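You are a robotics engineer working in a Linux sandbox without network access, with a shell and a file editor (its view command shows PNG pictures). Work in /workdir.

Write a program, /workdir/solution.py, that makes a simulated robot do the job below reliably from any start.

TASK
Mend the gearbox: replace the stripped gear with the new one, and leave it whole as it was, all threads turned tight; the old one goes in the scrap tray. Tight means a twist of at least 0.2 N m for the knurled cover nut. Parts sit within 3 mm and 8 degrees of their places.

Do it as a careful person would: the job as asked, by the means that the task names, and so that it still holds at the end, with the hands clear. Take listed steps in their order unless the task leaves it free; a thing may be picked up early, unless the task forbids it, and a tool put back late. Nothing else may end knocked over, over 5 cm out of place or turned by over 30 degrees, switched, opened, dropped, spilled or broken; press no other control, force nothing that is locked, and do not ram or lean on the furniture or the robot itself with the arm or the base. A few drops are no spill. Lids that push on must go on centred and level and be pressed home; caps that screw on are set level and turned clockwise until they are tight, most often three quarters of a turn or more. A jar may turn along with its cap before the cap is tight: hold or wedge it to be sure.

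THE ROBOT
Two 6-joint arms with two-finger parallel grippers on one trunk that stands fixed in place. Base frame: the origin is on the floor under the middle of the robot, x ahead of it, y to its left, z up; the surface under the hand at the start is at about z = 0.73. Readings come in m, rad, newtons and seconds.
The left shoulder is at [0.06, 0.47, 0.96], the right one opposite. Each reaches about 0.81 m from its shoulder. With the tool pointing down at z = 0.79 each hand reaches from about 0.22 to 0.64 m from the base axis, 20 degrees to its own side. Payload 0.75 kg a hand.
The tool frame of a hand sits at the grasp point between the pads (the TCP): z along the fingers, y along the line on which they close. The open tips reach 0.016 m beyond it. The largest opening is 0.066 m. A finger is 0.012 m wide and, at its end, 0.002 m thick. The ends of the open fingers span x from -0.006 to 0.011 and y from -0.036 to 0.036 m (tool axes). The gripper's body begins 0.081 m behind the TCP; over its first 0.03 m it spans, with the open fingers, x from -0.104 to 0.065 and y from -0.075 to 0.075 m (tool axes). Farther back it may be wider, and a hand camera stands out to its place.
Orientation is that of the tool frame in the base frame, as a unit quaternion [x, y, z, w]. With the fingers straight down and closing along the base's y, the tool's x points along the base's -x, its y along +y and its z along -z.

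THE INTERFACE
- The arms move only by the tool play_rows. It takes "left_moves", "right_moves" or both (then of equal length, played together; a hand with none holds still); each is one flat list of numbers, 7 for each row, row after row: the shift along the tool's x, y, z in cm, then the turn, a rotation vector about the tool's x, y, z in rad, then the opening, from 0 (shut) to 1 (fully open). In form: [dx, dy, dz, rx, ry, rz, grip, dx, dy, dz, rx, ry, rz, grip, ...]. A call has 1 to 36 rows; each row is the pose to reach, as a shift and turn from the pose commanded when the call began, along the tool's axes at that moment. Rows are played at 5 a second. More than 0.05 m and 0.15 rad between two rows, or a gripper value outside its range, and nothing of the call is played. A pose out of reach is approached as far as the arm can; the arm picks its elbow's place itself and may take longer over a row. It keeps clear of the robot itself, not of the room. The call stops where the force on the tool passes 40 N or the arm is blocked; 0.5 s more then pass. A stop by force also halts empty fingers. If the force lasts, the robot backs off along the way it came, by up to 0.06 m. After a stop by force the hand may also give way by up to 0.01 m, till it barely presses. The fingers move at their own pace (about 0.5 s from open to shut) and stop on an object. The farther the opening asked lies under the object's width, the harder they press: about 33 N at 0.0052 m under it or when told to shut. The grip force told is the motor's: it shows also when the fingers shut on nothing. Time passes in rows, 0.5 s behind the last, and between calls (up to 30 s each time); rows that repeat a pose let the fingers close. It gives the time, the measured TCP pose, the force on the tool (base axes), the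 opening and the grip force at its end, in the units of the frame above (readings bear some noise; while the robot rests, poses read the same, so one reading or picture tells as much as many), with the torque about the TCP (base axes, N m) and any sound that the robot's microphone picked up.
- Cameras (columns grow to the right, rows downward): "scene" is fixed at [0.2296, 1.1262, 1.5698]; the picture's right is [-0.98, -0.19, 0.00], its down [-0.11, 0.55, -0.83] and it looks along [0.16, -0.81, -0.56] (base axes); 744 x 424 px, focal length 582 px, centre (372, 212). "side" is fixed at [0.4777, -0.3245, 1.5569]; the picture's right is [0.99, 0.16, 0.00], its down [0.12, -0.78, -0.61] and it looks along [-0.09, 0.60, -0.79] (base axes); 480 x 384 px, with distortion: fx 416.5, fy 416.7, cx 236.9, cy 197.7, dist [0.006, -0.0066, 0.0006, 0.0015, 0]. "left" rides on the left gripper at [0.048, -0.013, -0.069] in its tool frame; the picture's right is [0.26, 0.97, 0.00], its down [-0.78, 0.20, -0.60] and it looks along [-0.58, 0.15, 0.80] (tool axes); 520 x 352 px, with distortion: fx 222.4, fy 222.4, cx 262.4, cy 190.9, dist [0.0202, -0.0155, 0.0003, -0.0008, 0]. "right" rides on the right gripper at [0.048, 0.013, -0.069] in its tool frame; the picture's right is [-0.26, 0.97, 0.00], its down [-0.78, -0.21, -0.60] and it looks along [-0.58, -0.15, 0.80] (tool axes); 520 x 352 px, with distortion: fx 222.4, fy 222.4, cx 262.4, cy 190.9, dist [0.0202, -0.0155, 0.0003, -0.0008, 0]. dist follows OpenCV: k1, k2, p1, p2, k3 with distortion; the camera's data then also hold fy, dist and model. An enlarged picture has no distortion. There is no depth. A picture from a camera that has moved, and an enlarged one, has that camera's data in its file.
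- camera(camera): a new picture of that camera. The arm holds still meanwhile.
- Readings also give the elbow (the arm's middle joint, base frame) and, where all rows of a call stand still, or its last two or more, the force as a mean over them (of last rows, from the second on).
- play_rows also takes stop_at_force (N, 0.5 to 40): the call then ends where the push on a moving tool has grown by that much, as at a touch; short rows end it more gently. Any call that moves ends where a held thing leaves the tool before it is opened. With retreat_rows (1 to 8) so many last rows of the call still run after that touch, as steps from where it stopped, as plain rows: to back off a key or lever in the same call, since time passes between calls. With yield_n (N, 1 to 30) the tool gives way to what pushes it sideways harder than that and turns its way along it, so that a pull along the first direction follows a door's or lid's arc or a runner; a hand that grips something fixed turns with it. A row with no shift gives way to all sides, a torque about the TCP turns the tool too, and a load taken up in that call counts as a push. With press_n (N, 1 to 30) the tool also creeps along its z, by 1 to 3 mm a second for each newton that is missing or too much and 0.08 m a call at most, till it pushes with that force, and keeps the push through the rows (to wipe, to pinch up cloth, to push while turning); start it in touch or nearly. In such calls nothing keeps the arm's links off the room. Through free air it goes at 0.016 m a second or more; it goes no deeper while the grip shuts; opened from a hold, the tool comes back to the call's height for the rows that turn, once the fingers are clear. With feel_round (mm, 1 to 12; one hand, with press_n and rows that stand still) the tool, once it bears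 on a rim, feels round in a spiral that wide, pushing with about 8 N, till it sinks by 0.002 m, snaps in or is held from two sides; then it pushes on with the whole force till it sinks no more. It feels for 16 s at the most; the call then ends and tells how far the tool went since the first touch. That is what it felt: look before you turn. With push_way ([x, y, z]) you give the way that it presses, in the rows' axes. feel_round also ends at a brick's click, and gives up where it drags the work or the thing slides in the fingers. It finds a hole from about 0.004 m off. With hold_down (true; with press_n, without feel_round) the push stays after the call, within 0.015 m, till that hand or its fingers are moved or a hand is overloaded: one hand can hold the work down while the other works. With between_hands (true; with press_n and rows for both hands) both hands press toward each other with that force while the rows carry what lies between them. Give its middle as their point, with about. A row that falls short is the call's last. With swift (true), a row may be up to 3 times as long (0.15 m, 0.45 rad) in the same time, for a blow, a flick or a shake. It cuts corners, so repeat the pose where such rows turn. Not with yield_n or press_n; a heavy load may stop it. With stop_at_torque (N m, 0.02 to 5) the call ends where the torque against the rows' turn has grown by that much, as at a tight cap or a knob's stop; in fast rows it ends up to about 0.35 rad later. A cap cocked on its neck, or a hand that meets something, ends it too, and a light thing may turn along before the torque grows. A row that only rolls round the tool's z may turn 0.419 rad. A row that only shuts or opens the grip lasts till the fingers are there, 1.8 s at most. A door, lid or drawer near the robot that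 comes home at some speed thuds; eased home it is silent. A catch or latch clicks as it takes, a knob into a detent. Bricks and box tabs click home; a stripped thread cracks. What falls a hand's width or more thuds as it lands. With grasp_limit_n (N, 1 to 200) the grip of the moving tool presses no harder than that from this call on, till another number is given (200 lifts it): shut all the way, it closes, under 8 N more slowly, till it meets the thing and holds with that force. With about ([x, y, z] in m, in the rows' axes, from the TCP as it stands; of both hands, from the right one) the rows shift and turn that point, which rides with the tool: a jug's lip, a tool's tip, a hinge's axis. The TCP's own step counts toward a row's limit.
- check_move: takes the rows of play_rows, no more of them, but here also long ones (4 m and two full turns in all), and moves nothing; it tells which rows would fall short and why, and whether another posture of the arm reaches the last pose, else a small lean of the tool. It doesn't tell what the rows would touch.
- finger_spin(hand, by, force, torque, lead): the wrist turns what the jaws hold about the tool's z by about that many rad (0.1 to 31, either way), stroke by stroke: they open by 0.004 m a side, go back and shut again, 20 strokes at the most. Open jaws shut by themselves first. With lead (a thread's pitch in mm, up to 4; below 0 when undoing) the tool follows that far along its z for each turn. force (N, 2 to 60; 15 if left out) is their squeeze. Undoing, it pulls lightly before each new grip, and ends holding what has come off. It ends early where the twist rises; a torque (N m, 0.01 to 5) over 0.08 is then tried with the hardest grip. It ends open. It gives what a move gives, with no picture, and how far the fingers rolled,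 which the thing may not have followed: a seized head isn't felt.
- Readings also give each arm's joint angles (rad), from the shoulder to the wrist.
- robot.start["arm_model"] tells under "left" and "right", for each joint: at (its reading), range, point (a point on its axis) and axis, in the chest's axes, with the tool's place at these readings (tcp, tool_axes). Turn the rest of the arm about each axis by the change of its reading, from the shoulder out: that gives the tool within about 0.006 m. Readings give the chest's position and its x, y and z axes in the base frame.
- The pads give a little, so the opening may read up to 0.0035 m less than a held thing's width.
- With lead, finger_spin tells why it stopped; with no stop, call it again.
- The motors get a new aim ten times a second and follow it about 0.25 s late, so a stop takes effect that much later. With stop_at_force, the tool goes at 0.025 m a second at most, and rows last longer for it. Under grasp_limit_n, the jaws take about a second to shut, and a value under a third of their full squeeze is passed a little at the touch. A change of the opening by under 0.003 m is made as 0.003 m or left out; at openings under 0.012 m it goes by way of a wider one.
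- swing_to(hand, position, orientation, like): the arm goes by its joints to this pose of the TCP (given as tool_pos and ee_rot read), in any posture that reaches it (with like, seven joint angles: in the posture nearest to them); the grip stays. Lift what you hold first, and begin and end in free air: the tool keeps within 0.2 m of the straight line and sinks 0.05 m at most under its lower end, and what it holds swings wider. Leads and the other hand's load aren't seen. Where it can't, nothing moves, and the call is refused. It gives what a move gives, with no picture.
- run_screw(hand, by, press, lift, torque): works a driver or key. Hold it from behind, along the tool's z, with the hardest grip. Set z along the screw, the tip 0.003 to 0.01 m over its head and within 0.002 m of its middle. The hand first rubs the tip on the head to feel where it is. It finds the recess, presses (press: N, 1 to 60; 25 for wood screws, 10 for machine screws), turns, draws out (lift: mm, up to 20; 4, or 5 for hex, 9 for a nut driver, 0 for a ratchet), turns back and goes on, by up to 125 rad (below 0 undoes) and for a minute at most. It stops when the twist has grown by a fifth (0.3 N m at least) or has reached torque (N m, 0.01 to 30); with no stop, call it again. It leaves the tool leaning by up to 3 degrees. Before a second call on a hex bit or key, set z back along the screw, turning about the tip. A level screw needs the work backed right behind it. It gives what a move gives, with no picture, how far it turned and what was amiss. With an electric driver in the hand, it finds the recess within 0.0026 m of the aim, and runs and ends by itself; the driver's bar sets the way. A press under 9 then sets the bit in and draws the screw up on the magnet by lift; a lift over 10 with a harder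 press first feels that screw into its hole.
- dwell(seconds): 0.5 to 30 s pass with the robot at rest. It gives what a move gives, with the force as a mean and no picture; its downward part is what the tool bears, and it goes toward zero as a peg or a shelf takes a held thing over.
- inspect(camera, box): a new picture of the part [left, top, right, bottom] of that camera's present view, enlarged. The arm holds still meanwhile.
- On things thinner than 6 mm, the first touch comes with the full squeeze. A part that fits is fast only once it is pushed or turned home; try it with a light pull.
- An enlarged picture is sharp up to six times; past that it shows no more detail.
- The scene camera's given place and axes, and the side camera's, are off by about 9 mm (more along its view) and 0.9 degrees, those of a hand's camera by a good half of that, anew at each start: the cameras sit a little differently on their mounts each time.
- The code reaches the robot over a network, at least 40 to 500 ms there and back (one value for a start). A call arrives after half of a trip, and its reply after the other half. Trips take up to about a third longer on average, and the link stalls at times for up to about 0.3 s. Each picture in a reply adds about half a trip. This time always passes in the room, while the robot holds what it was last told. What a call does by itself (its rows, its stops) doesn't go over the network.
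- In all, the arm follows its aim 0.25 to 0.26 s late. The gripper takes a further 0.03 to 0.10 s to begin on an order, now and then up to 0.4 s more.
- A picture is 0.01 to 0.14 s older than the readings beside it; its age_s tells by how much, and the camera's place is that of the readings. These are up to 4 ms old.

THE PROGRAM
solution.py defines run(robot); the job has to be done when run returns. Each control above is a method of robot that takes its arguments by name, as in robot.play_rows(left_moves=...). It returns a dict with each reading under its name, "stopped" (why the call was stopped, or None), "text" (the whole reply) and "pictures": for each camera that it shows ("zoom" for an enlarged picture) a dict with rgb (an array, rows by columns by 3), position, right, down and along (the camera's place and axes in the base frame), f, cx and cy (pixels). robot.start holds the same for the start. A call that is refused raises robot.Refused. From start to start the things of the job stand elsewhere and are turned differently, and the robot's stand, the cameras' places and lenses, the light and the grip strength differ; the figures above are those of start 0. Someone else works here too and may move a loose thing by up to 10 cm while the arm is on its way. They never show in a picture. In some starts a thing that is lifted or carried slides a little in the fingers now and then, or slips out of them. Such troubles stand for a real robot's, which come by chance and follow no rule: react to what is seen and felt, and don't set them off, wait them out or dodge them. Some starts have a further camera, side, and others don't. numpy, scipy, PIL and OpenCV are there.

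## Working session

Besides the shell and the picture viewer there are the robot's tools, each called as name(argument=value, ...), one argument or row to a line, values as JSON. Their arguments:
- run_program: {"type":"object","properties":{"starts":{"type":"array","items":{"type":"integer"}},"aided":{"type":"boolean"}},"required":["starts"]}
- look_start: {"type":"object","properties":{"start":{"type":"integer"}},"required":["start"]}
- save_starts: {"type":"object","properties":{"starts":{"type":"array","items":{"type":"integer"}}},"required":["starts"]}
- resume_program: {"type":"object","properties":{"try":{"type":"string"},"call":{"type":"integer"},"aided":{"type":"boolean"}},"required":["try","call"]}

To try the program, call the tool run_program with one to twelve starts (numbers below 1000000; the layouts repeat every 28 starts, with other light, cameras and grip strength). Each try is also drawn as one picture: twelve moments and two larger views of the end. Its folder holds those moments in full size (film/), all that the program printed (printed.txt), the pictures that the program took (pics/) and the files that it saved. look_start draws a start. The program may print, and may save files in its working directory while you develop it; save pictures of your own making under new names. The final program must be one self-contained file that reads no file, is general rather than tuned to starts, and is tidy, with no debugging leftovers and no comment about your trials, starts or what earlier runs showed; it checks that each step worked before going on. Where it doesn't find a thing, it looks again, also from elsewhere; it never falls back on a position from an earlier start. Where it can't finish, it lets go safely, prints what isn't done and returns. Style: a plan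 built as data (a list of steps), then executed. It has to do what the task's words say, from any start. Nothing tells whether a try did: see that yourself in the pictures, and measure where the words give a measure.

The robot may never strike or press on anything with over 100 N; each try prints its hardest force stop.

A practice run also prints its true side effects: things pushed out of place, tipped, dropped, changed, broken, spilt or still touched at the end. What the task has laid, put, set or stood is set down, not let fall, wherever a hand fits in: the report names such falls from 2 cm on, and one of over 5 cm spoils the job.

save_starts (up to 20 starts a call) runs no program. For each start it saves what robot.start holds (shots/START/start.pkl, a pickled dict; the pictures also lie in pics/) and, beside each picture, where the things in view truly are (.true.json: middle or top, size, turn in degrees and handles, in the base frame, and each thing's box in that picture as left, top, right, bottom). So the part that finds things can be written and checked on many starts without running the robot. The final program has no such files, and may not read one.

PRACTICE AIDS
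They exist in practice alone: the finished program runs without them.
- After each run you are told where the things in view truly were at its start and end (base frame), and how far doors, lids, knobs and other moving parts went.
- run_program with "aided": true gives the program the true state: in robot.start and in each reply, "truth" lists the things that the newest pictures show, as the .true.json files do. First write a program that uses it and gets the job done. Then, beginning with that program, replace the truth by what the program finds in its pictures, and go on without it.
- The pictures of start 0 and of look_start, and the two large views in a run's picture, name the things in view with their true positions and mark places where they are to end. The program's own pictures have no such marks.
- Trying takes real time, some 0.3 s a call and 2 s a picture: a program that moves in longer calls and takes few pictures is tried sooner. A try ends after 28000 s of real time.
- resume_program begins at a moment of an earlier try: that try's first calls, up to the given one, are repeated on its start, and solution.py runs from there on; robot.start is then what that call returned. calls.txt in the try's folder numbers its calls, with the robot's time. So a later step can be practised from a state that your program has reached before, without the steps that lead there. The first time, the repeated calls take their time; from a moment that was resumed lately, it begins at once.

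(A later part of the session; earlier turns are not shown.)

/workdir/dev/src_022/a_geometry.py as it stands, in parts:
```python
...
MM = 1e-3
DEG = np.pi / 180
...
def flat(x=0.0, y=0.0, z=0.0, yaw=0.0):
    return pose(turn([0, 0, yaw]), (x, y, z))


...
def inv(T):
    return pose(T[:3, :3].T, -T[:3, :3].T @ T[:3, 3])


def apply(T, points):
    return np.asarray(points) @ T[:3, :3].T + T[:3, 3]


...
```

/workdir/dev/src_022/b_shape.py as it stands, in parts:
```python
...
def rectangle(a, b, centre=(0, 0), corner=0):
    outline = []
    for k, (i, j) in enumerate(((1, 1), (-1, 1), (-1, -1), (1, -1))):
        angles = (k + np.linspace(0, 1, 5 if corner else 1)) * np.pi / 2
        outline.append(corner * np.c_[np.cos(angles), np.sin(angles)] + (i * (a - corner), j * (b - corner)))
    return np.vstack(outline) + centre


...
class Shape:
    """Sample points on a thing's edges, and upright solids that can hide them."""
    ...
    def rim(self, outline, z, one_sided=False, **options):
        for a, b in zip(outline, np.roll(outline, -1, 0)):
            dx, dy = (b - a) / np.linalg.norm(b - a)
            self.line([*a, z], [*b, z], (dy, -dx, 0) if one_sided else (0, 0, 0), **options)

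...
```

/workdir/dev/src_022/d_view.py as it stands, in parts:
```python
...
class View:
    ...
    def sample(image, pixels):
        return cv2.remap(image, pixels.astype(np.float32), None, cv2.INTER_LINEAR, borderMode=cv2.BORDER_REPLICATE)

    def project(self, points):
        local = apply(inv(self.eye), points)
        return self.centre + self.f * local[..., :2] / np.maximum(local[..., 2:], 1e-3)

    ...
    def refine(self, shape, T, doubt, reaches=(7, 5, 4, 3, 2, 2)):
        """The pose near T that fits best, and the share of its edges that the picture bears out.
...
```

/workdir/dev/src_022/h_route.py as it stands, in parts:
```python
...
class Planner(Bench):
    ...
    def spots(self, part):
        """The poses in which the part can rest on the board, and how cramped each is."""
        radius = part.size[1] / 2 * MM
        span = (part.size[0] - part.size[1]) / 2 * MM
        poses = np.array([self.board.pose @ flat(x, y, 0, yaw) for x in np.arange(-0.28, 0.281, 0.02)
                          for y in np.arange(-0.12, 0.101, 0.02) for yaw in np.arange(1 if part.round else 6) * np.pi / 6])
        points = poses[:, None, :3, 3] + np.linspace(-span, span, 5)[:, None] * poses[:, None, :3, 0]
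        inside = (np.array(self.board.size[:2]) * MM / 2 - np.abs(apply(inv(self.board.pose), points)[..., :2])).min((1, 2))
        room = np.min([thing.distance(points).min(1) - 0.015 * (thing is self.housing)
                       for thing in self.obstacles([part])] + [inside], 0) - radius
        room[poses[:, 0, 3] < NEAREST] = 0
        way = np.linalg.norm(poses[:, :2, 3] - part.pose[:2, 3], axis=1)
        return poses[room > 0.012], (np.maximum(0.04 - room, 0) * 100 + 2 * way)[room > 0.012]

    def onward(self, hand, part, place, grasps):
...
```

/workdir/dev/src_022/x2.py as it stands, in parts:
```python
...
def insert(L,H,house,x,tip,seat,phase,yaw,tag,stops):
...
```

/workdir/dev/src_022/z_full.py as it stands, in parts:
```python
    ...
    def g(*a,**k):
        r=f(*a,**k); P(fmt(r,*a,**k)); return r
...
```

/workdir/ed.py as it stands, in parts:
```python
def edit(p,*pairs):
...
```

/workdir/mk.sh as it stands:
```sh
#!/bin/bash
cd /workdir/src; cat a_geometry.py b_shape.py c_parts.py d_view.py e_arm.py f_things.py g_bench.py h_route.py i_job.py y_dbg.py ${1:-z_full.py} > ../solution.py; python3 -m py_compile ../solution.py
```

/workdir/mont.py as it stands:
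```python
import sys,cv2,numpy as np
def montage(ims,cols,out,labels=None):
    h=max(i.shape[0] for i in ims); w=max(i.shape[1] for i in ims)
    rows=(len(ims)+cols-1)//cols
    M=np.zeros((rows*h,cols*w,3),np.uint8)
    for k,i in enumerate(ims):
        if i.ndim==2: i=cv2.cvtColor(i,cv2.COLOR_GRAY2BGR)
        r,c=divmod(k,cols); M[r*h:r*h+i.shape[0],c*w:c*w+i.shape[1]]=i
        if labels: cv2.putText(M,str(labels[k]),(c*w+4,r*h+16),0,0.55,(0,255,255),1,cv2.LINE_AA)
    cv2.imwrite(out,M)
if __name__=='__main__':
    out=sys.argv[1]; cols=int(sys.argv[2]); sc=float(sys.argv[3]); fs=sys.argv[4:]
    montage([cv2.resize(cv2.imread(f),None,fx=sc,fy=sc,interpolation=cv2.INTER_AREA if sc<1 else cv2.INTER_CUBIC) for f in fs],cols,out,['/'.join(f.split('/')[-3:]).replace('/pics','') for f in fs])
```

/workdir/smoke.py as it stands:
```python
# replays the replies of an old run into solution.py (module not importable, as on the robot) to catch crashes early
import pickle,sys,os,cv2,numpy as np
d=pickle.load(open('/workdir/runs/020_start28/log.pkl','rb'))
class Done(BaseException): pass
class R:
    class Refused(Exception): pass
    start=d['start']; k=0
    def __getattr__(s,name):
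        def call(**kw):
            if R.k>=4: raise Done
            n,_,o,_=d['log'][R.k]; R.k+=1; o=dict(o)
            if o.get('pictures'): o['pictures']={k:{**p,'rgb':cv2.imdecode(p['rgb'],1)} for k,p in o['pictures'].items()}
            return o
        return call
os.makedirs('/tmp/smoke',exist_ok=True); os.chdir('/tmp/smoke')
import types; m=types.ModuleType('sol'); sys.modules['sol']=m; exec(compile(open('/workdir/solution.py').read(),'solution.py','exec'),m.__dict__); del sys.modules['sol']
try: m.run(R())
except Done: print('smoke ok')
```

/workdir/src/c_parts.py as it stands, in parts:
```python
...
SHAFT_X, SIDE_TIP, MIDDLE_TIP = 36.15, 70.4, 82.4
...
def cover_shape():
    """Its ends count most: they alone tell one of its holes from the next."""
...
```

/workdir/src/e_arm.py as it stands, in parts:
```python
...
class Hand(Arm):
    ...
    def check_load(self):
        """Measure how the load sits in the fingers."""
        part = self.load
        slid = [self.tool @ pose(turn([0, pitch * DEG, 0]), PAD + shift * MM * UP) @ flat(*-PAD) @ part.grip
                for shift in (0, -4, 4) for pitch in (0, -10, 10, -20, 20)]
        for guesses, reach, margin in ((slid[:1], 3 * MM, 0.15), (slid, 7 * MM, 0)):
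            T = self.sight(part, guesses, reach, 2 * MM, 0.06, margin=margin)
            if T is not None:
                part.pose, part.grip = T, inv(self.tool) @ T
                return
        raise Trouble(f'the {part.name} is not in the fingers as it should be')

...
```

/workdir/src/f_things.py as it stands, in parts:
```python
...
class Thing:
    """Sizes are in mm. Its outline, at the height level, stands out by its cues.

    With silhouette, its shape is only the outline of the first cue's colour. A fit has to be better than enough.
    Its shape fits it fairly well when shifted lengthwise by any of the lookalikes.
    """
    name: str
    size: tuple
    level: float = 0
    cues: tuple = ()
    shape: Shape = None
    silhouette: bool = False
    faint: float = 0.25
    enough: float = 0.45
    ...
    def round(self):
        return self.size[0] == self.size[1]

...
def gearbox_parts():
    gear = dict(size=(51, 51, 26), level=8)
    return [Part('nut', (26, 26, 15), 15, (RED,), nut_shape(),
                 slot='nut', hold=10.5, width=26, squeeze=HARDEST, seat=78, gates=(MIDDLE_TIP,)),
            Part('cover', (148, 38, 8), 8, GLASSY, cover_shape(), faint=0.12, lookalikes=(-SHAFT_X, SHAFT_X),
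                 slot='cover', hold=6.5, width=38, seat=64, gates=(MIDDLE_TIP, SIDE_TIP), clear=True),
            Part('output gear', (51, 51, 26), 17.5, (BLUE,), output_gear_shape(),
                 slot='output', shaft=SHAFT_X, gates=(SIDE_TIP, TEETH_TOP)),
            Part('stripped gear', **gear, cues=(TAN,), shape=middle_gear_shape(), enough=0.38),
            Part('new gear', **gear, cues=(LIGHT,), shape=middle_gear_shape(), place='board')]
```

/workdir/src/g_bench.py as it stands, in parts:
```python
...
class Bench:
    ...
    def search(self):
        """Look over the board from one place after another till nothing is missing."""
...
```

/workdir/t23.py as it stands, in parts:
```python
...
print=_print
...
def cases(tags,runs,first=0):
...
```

```bash
cd /workdir && cat > t26.py <<'EOF'
from t23 import *
s=cover_shape(); good=[];bad=[]
for run,n,v,tr,f in cases(('cover',),sorted(glob.glob('runs/02[02]_start*'))):
    T=f['T']
    false=(run=='022_start73' and n>354)
    if run=='022_start78' and n>=347:
        if n>356: continue
        T=T@flat(SHAFT_X*MM)
    q=v.refine(s,T,(.004,.002,.03,.1))[1]
    (bad if false or (f['q']<.45 and run!='022_start78') else good).append((round(q,2),run[4:],n))
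print(len(good),sorted(good)[:8],np.median([g[0] for g in good])); print(len(bad),sorted(bad)[-8:])
EOF
python3 t26.py
```

```text
200 [(0.46, 'start54', 333), (0.47, 'start78', 154), (0.48, 'start54', 332), (0.48, 'start54', 338), (0.48, 'start78', 153), (0.49, 'start54', 339), (0.51, 'start54', 351), (0.52, 'start54', 144)] 0.78
41 [(0.38, 'start73', 403), (0.41, 'start73', 360), (0.41, 'start73', 381), (0.43, 'start73', 373), (0.44, 'start73', 425), (0.5, 'start73', 395), (0.5, 'start73', 416), (0.52, 'start73', 437)]
```

```bash
cd /workdir && ls runs/020_start54/fit_33[23]* runs/022_start78/fit_15[34]* && python3 mont.py v/a.png 2 0.8 runs/020_start54/fit_332_cover.jpg runs/020_start54/fit_338_cover.jpg runs/022_start78/fit_153_cover.jpg runs/022_start78/fit_154_cover.jpg
```

```text
runs/020_start54/fit_332_cover.jpg
runs/020_start54/fit_333_cover.jpg
runs/022_start78/fit_153_cover.jpg
runs/022_start78/fit_154_cover.jpg
```

View /workdir/v/a.png

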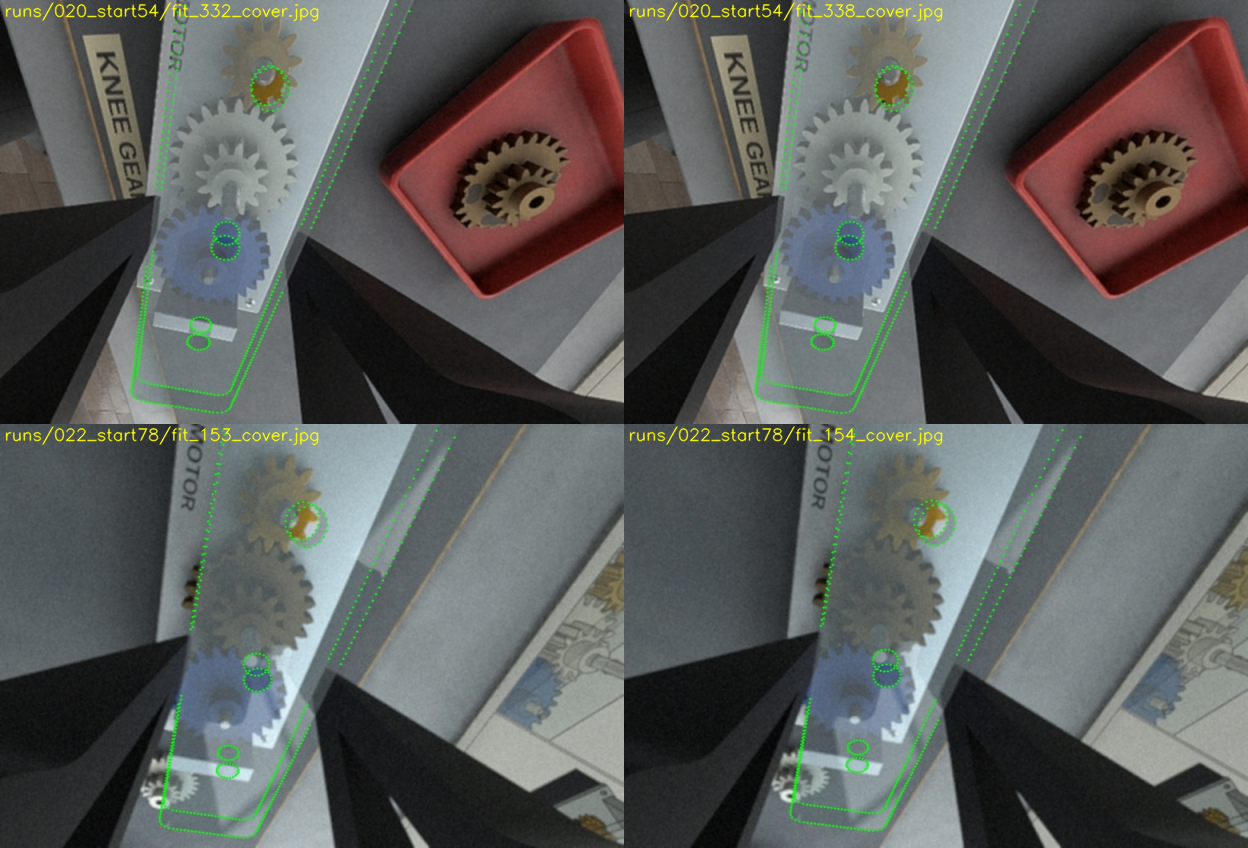

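```bash
cd /workdir && cat > /tmp/e3.py <<'EOF'
import sys; sys.path.insert(0,'/workdir')
from ed import edit
edit('f_things.py',("""GLASSY, cover_shape(), faint=0.12, lookalikes=(-SHAFT_X, SHAFT_X),
                 slot='cover',""","""GLASSY, cover_shape(), faint=0.12, enough=0.42,
                 lookalikes=(-SHAFT_X, SHAFT_X), slot='cover',"""),
("""    With silhouette, its shape is only the outline of the first cue's colour. A fit has to be better than enough.
    Its shape fits it fairly well when shifted lengthwise by any of the lookalikes.
""","""    From afar it has to score more than faint, and a fit of its shape more than enough. With silhouette, the shape
    is only the outline of the first cue's colour. It also fits fairly well when shifted lengthwise by a lookalike.
"""))
edit('e_arm.py',("(slid, 7 * MM, 0))","(slid, 7 * MM, -0.05))"))
EOF
python3 /tmp/e3.py && ./mk.sh && python3 smoke.py 2>&1 | tail -3 && python3 mock.py 0 3 13 2>&1 | tail -8; grep -h "fit boards" runs/022_start*/log.txt | head -12; ls runs/022_start63/ | grep -v "^fit\|snap"
```

```text
smoke ok
The gearbox is mended.
0 334 112 827 8s >(0.51,0.43) | L cov >(0.54,0.26) | L out >(0.43,0.41) | L/10 str >tray | L new >S | L out >S | L cov >S | L nut >S
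The gearbox is mended.
3 339 112 860 7s >(0.30,0.19) | L cov >(0.29,0.06) | L out >(0.36,0.23) | R/28 str >tray | R/28 new >S | L out >S | L cov >S | L nut >S
The gearbox is mended.
13 378 122 936 8s >(0.42,0.33) | L cov >(0.40,0.23) | L out >(0.50,0.33) | L str >(0.35,-0.02) | R str >tray | R/10 new >(0.35,-0.02) | L new >S | L out >S | L cov >S | L nut >S
[38]   fit boards q=0.57 [468.2 120.2 742. ] yaw 86.9 tilt 0.0
[32]   fit boards q=0.44 [417.1  77.7 742. ] yaw 89.4 tilt 0.0
[32]   fit boards q=0.42 [340.9  91.1 742. ] yaw 86.9 tilt 0.0
[32]   fit boards q=0.30 [374.8 105.2 742. ] yaw 86.9 tilt 0.0
[32]   fit boards q=0.30 [340.3 177.2 742. ] yaw 91.9 tilt 0.0
[46]   fit boards q=0.49 [393.3  98.6 742. ] yaw 88.1 tilt 0.0
[39]   fit boards q=0.52 [422.8 198.5 742. ] yaw 93.1 tilt 0.0
[33]   fit boards q=0.45 [380.8 118.5 742. ] yaw 94.3 tilt 0.0
[34]   fit boards q=0.42 [383.7 167.  742. ] yaw 88.1 tilt 0.0
[33]   fit boards q=0.47 [385.   33.5 742. ] yaw 90.6 tilt 0.0
[33]   fit boards q=0.40 [372.9   6.3 742. ] yaw 89.4 tilt 0.0
[38]   fit boards q=0.28 [321.3 136.2 742. ] yaw 88.1 tilt 0.0
calls.txt
film
film.png
log.pkl
log.txt
pics
printed.txt
solution.py
```

```bash
cd /workdir && cat > t27.py <<'EOF'
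from t23 import *
ims=[]
for run in sorted(glob.glob('runs/022_start*')):
    s=[l for l in open(run+'/log.txt') if 'fit boards' in l][0]
    x,y,z=map(float,re.search(r'q=\S+ \[(.*?)\]',s).group(1).split()); yaw=float(re.search(r'yaw (\S+)',s).group(1))
    B=flat(x*MM,y*MM,z*MM,yaw*DEG); sh=Shape(); sh.rim(rectangle(320,160),0,step=6)
    vs=[v for r,n,v,tr,f in cases(('board',),[run])]
    acc=[]
    xs,ys=np.meshgrid(np.linspace(.4,-.4,400),np.linspace(.24,-.24,240))
    grid=apply(B,np.dstack([xs,-ys,0*xs]))
    tot=np.zeros((240,400,3));cnt=np.zeros((240,400,1))
    for v in vs[:6]:
        px=v.project(grid); seen=((px>2).all(2)&(px<v.size-3).all(2)&(v.sample(v.blocked,px)==0))[...,None]
        tot+=v.sample(v.rgb,px)*seen; cnt+=seen
    im=(tot/np.maximum(cnt,1)).astype(np.uint8)[:,:,::-1].copy()
    for c in ((40,40),(360,40),(40,200),(360,200)): cv2.drawMarker(im,c,(0,255,0),cv2.MARKER_CROSS,20,1)
    cv2.putText(im,run[9:],(5,15),0,.5,(0,255,255)); ims.append(im)
cv2.imwrite('v/a.png',np.vstack([np.hstack(ims[i:i+3]) for i in range(0,12,3)]))
EOF
python3 t27.py
```

```text
(no output)
```

View /workdir/v/a.png

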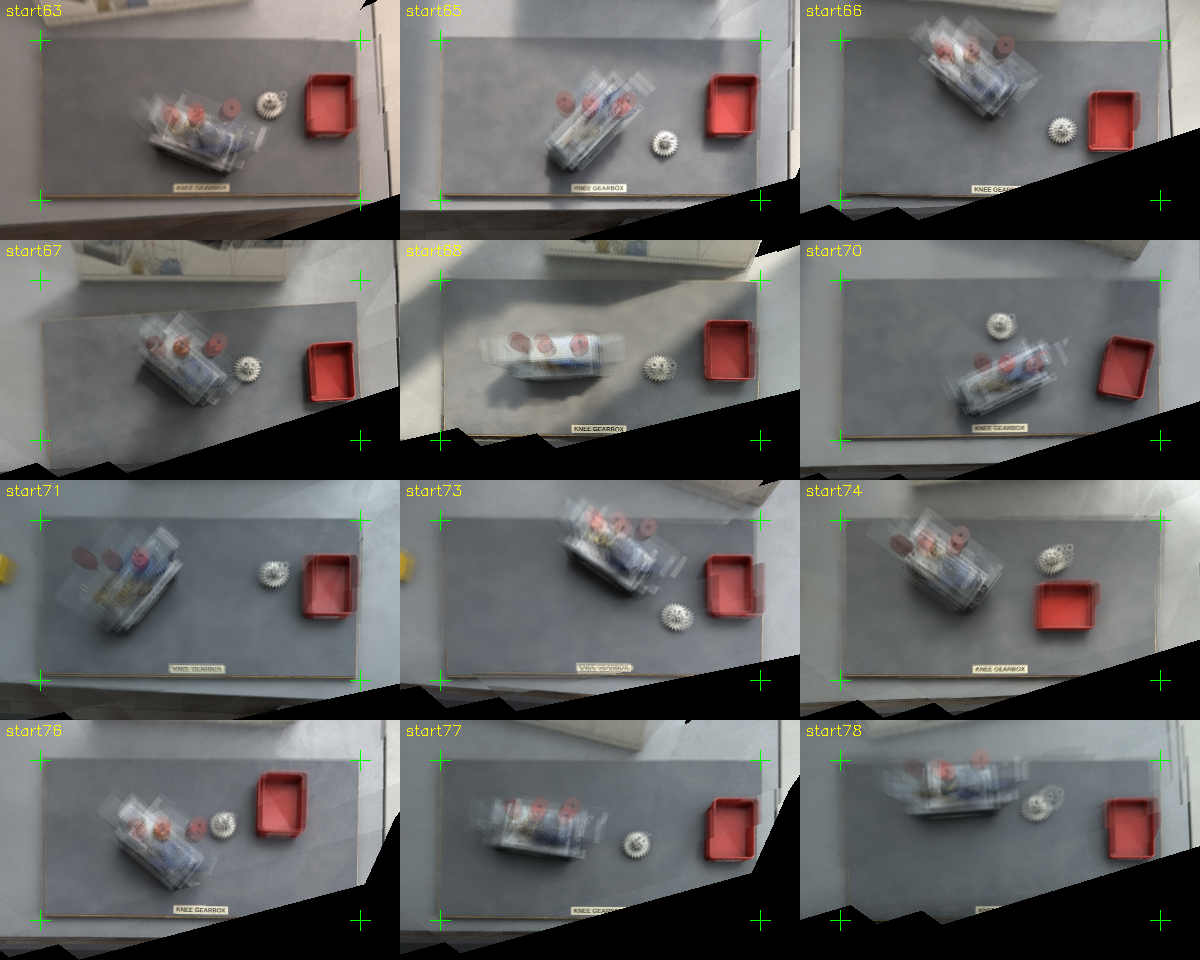

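```bash
cd /workdir && cat > /tmp/e4.py <<'EOF'
import sys; sys.path.insert(0,'/workdir')
from ed import edit
edit('h_route.py',("""        inside = (np.array(self.board.size[:2]) * MM / 2 - np.abs(apply(inv(self.board.pose), points)[..., :2])).min((1, 2))
""","""        local = apply(inv(self.board.pose), points)[..., :2]
        inside = (np.array(self.board.size[:2]) * MM / 2 - np.abs(local)).min((1, 2))
"""),
("""        return poses[room > 0.012], (np.maximum(0.04 - room, 0) * 100 + 2 * way)[room > 0.012]
""","""        costs = 100 * np.maximum(0.04 - room, 0) + 2 * way + 12 * np.maximum(local[..., 1].max(1) - 0.04, 0)
        return poses[room > 0.012], costs[room > 0.012]
"""))
EOF
python3 /tmp/e4.py && ./mk.sh && python3 smoke.py 2>&1 | tail -1 && python3 mock.py 0 3 13 16 23 24 25 26 27 2>&1 | grep -v mended
```

```text
smoke ok
0 334 112 828 7s >(0.43,0.43) | L cov >(0.54,0.26) | L out >(0.51,0.41) | L/10 str >tray | L new >S | L out >S | L cov >S | L nut >S
3 339 112 861 6s >(0.30,0.19) | L cov >(0.29,0.06) | L out >(0.31,0.26) | R/28 str >tray | R/28 new >S | L out >S | L cov >S | L nut >S
13 378 122 936 8s >(0.42,0.33) | L cov >(0.40,0.23) | L out >(0.50,0.33) | L str >(0.35,-0.02) | R str >tray | R/10 new >(0.35,-0.02) | L new >S | L out >S | L cov >S | L nut >S
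16 329 112 821 6s >(0.30,-0.25) | R cov >(0.51,-0.11) | R out >(0.36,-0.19) | R str >tray | R new >S | R out >S | R cov >S | R nut >S
23 354 117 887 7s >(0.36,0.37) | L cov >(0.31,0.01) | L out >(0.43,0.34) | L str >(0.37,0.05) | R/10 str >tray | L/10 new >S | L out >S | L cov >S | L nut >S
24 337 112 855 6s >(0.38,0.28) | L cov >(0.31,0.18) | L out >(0.45,0.24) | R/20 str >tray | L/10 new >S | L out >S | L cov >S | L nut >S
25 355 117 872 6s >(0.38,0.33) | L cov >(0.42,0.05) | L out >(0.29,0.30) | L str >(0.34,0.03) | R str >tray | L new >S | L out >S | L cov >S | L nut >S
26 333 112 833 7s >(0.47,0.23) | L cov >(0.47,0.15) | R out >(0.43,-0.24) | R/28 str >tray | R new >S | R out >S | L cov >S | L nut >S
27 379 122 958 8s >(0.48,0.26) | L cov >(0.36,0.22) | L out >(0.52,0.20) | L str >(0.34,-0.04) | R str >tray | R new >(0.34,-0.04) | L new >S | L out >S | L cov >S | L nut >S
```

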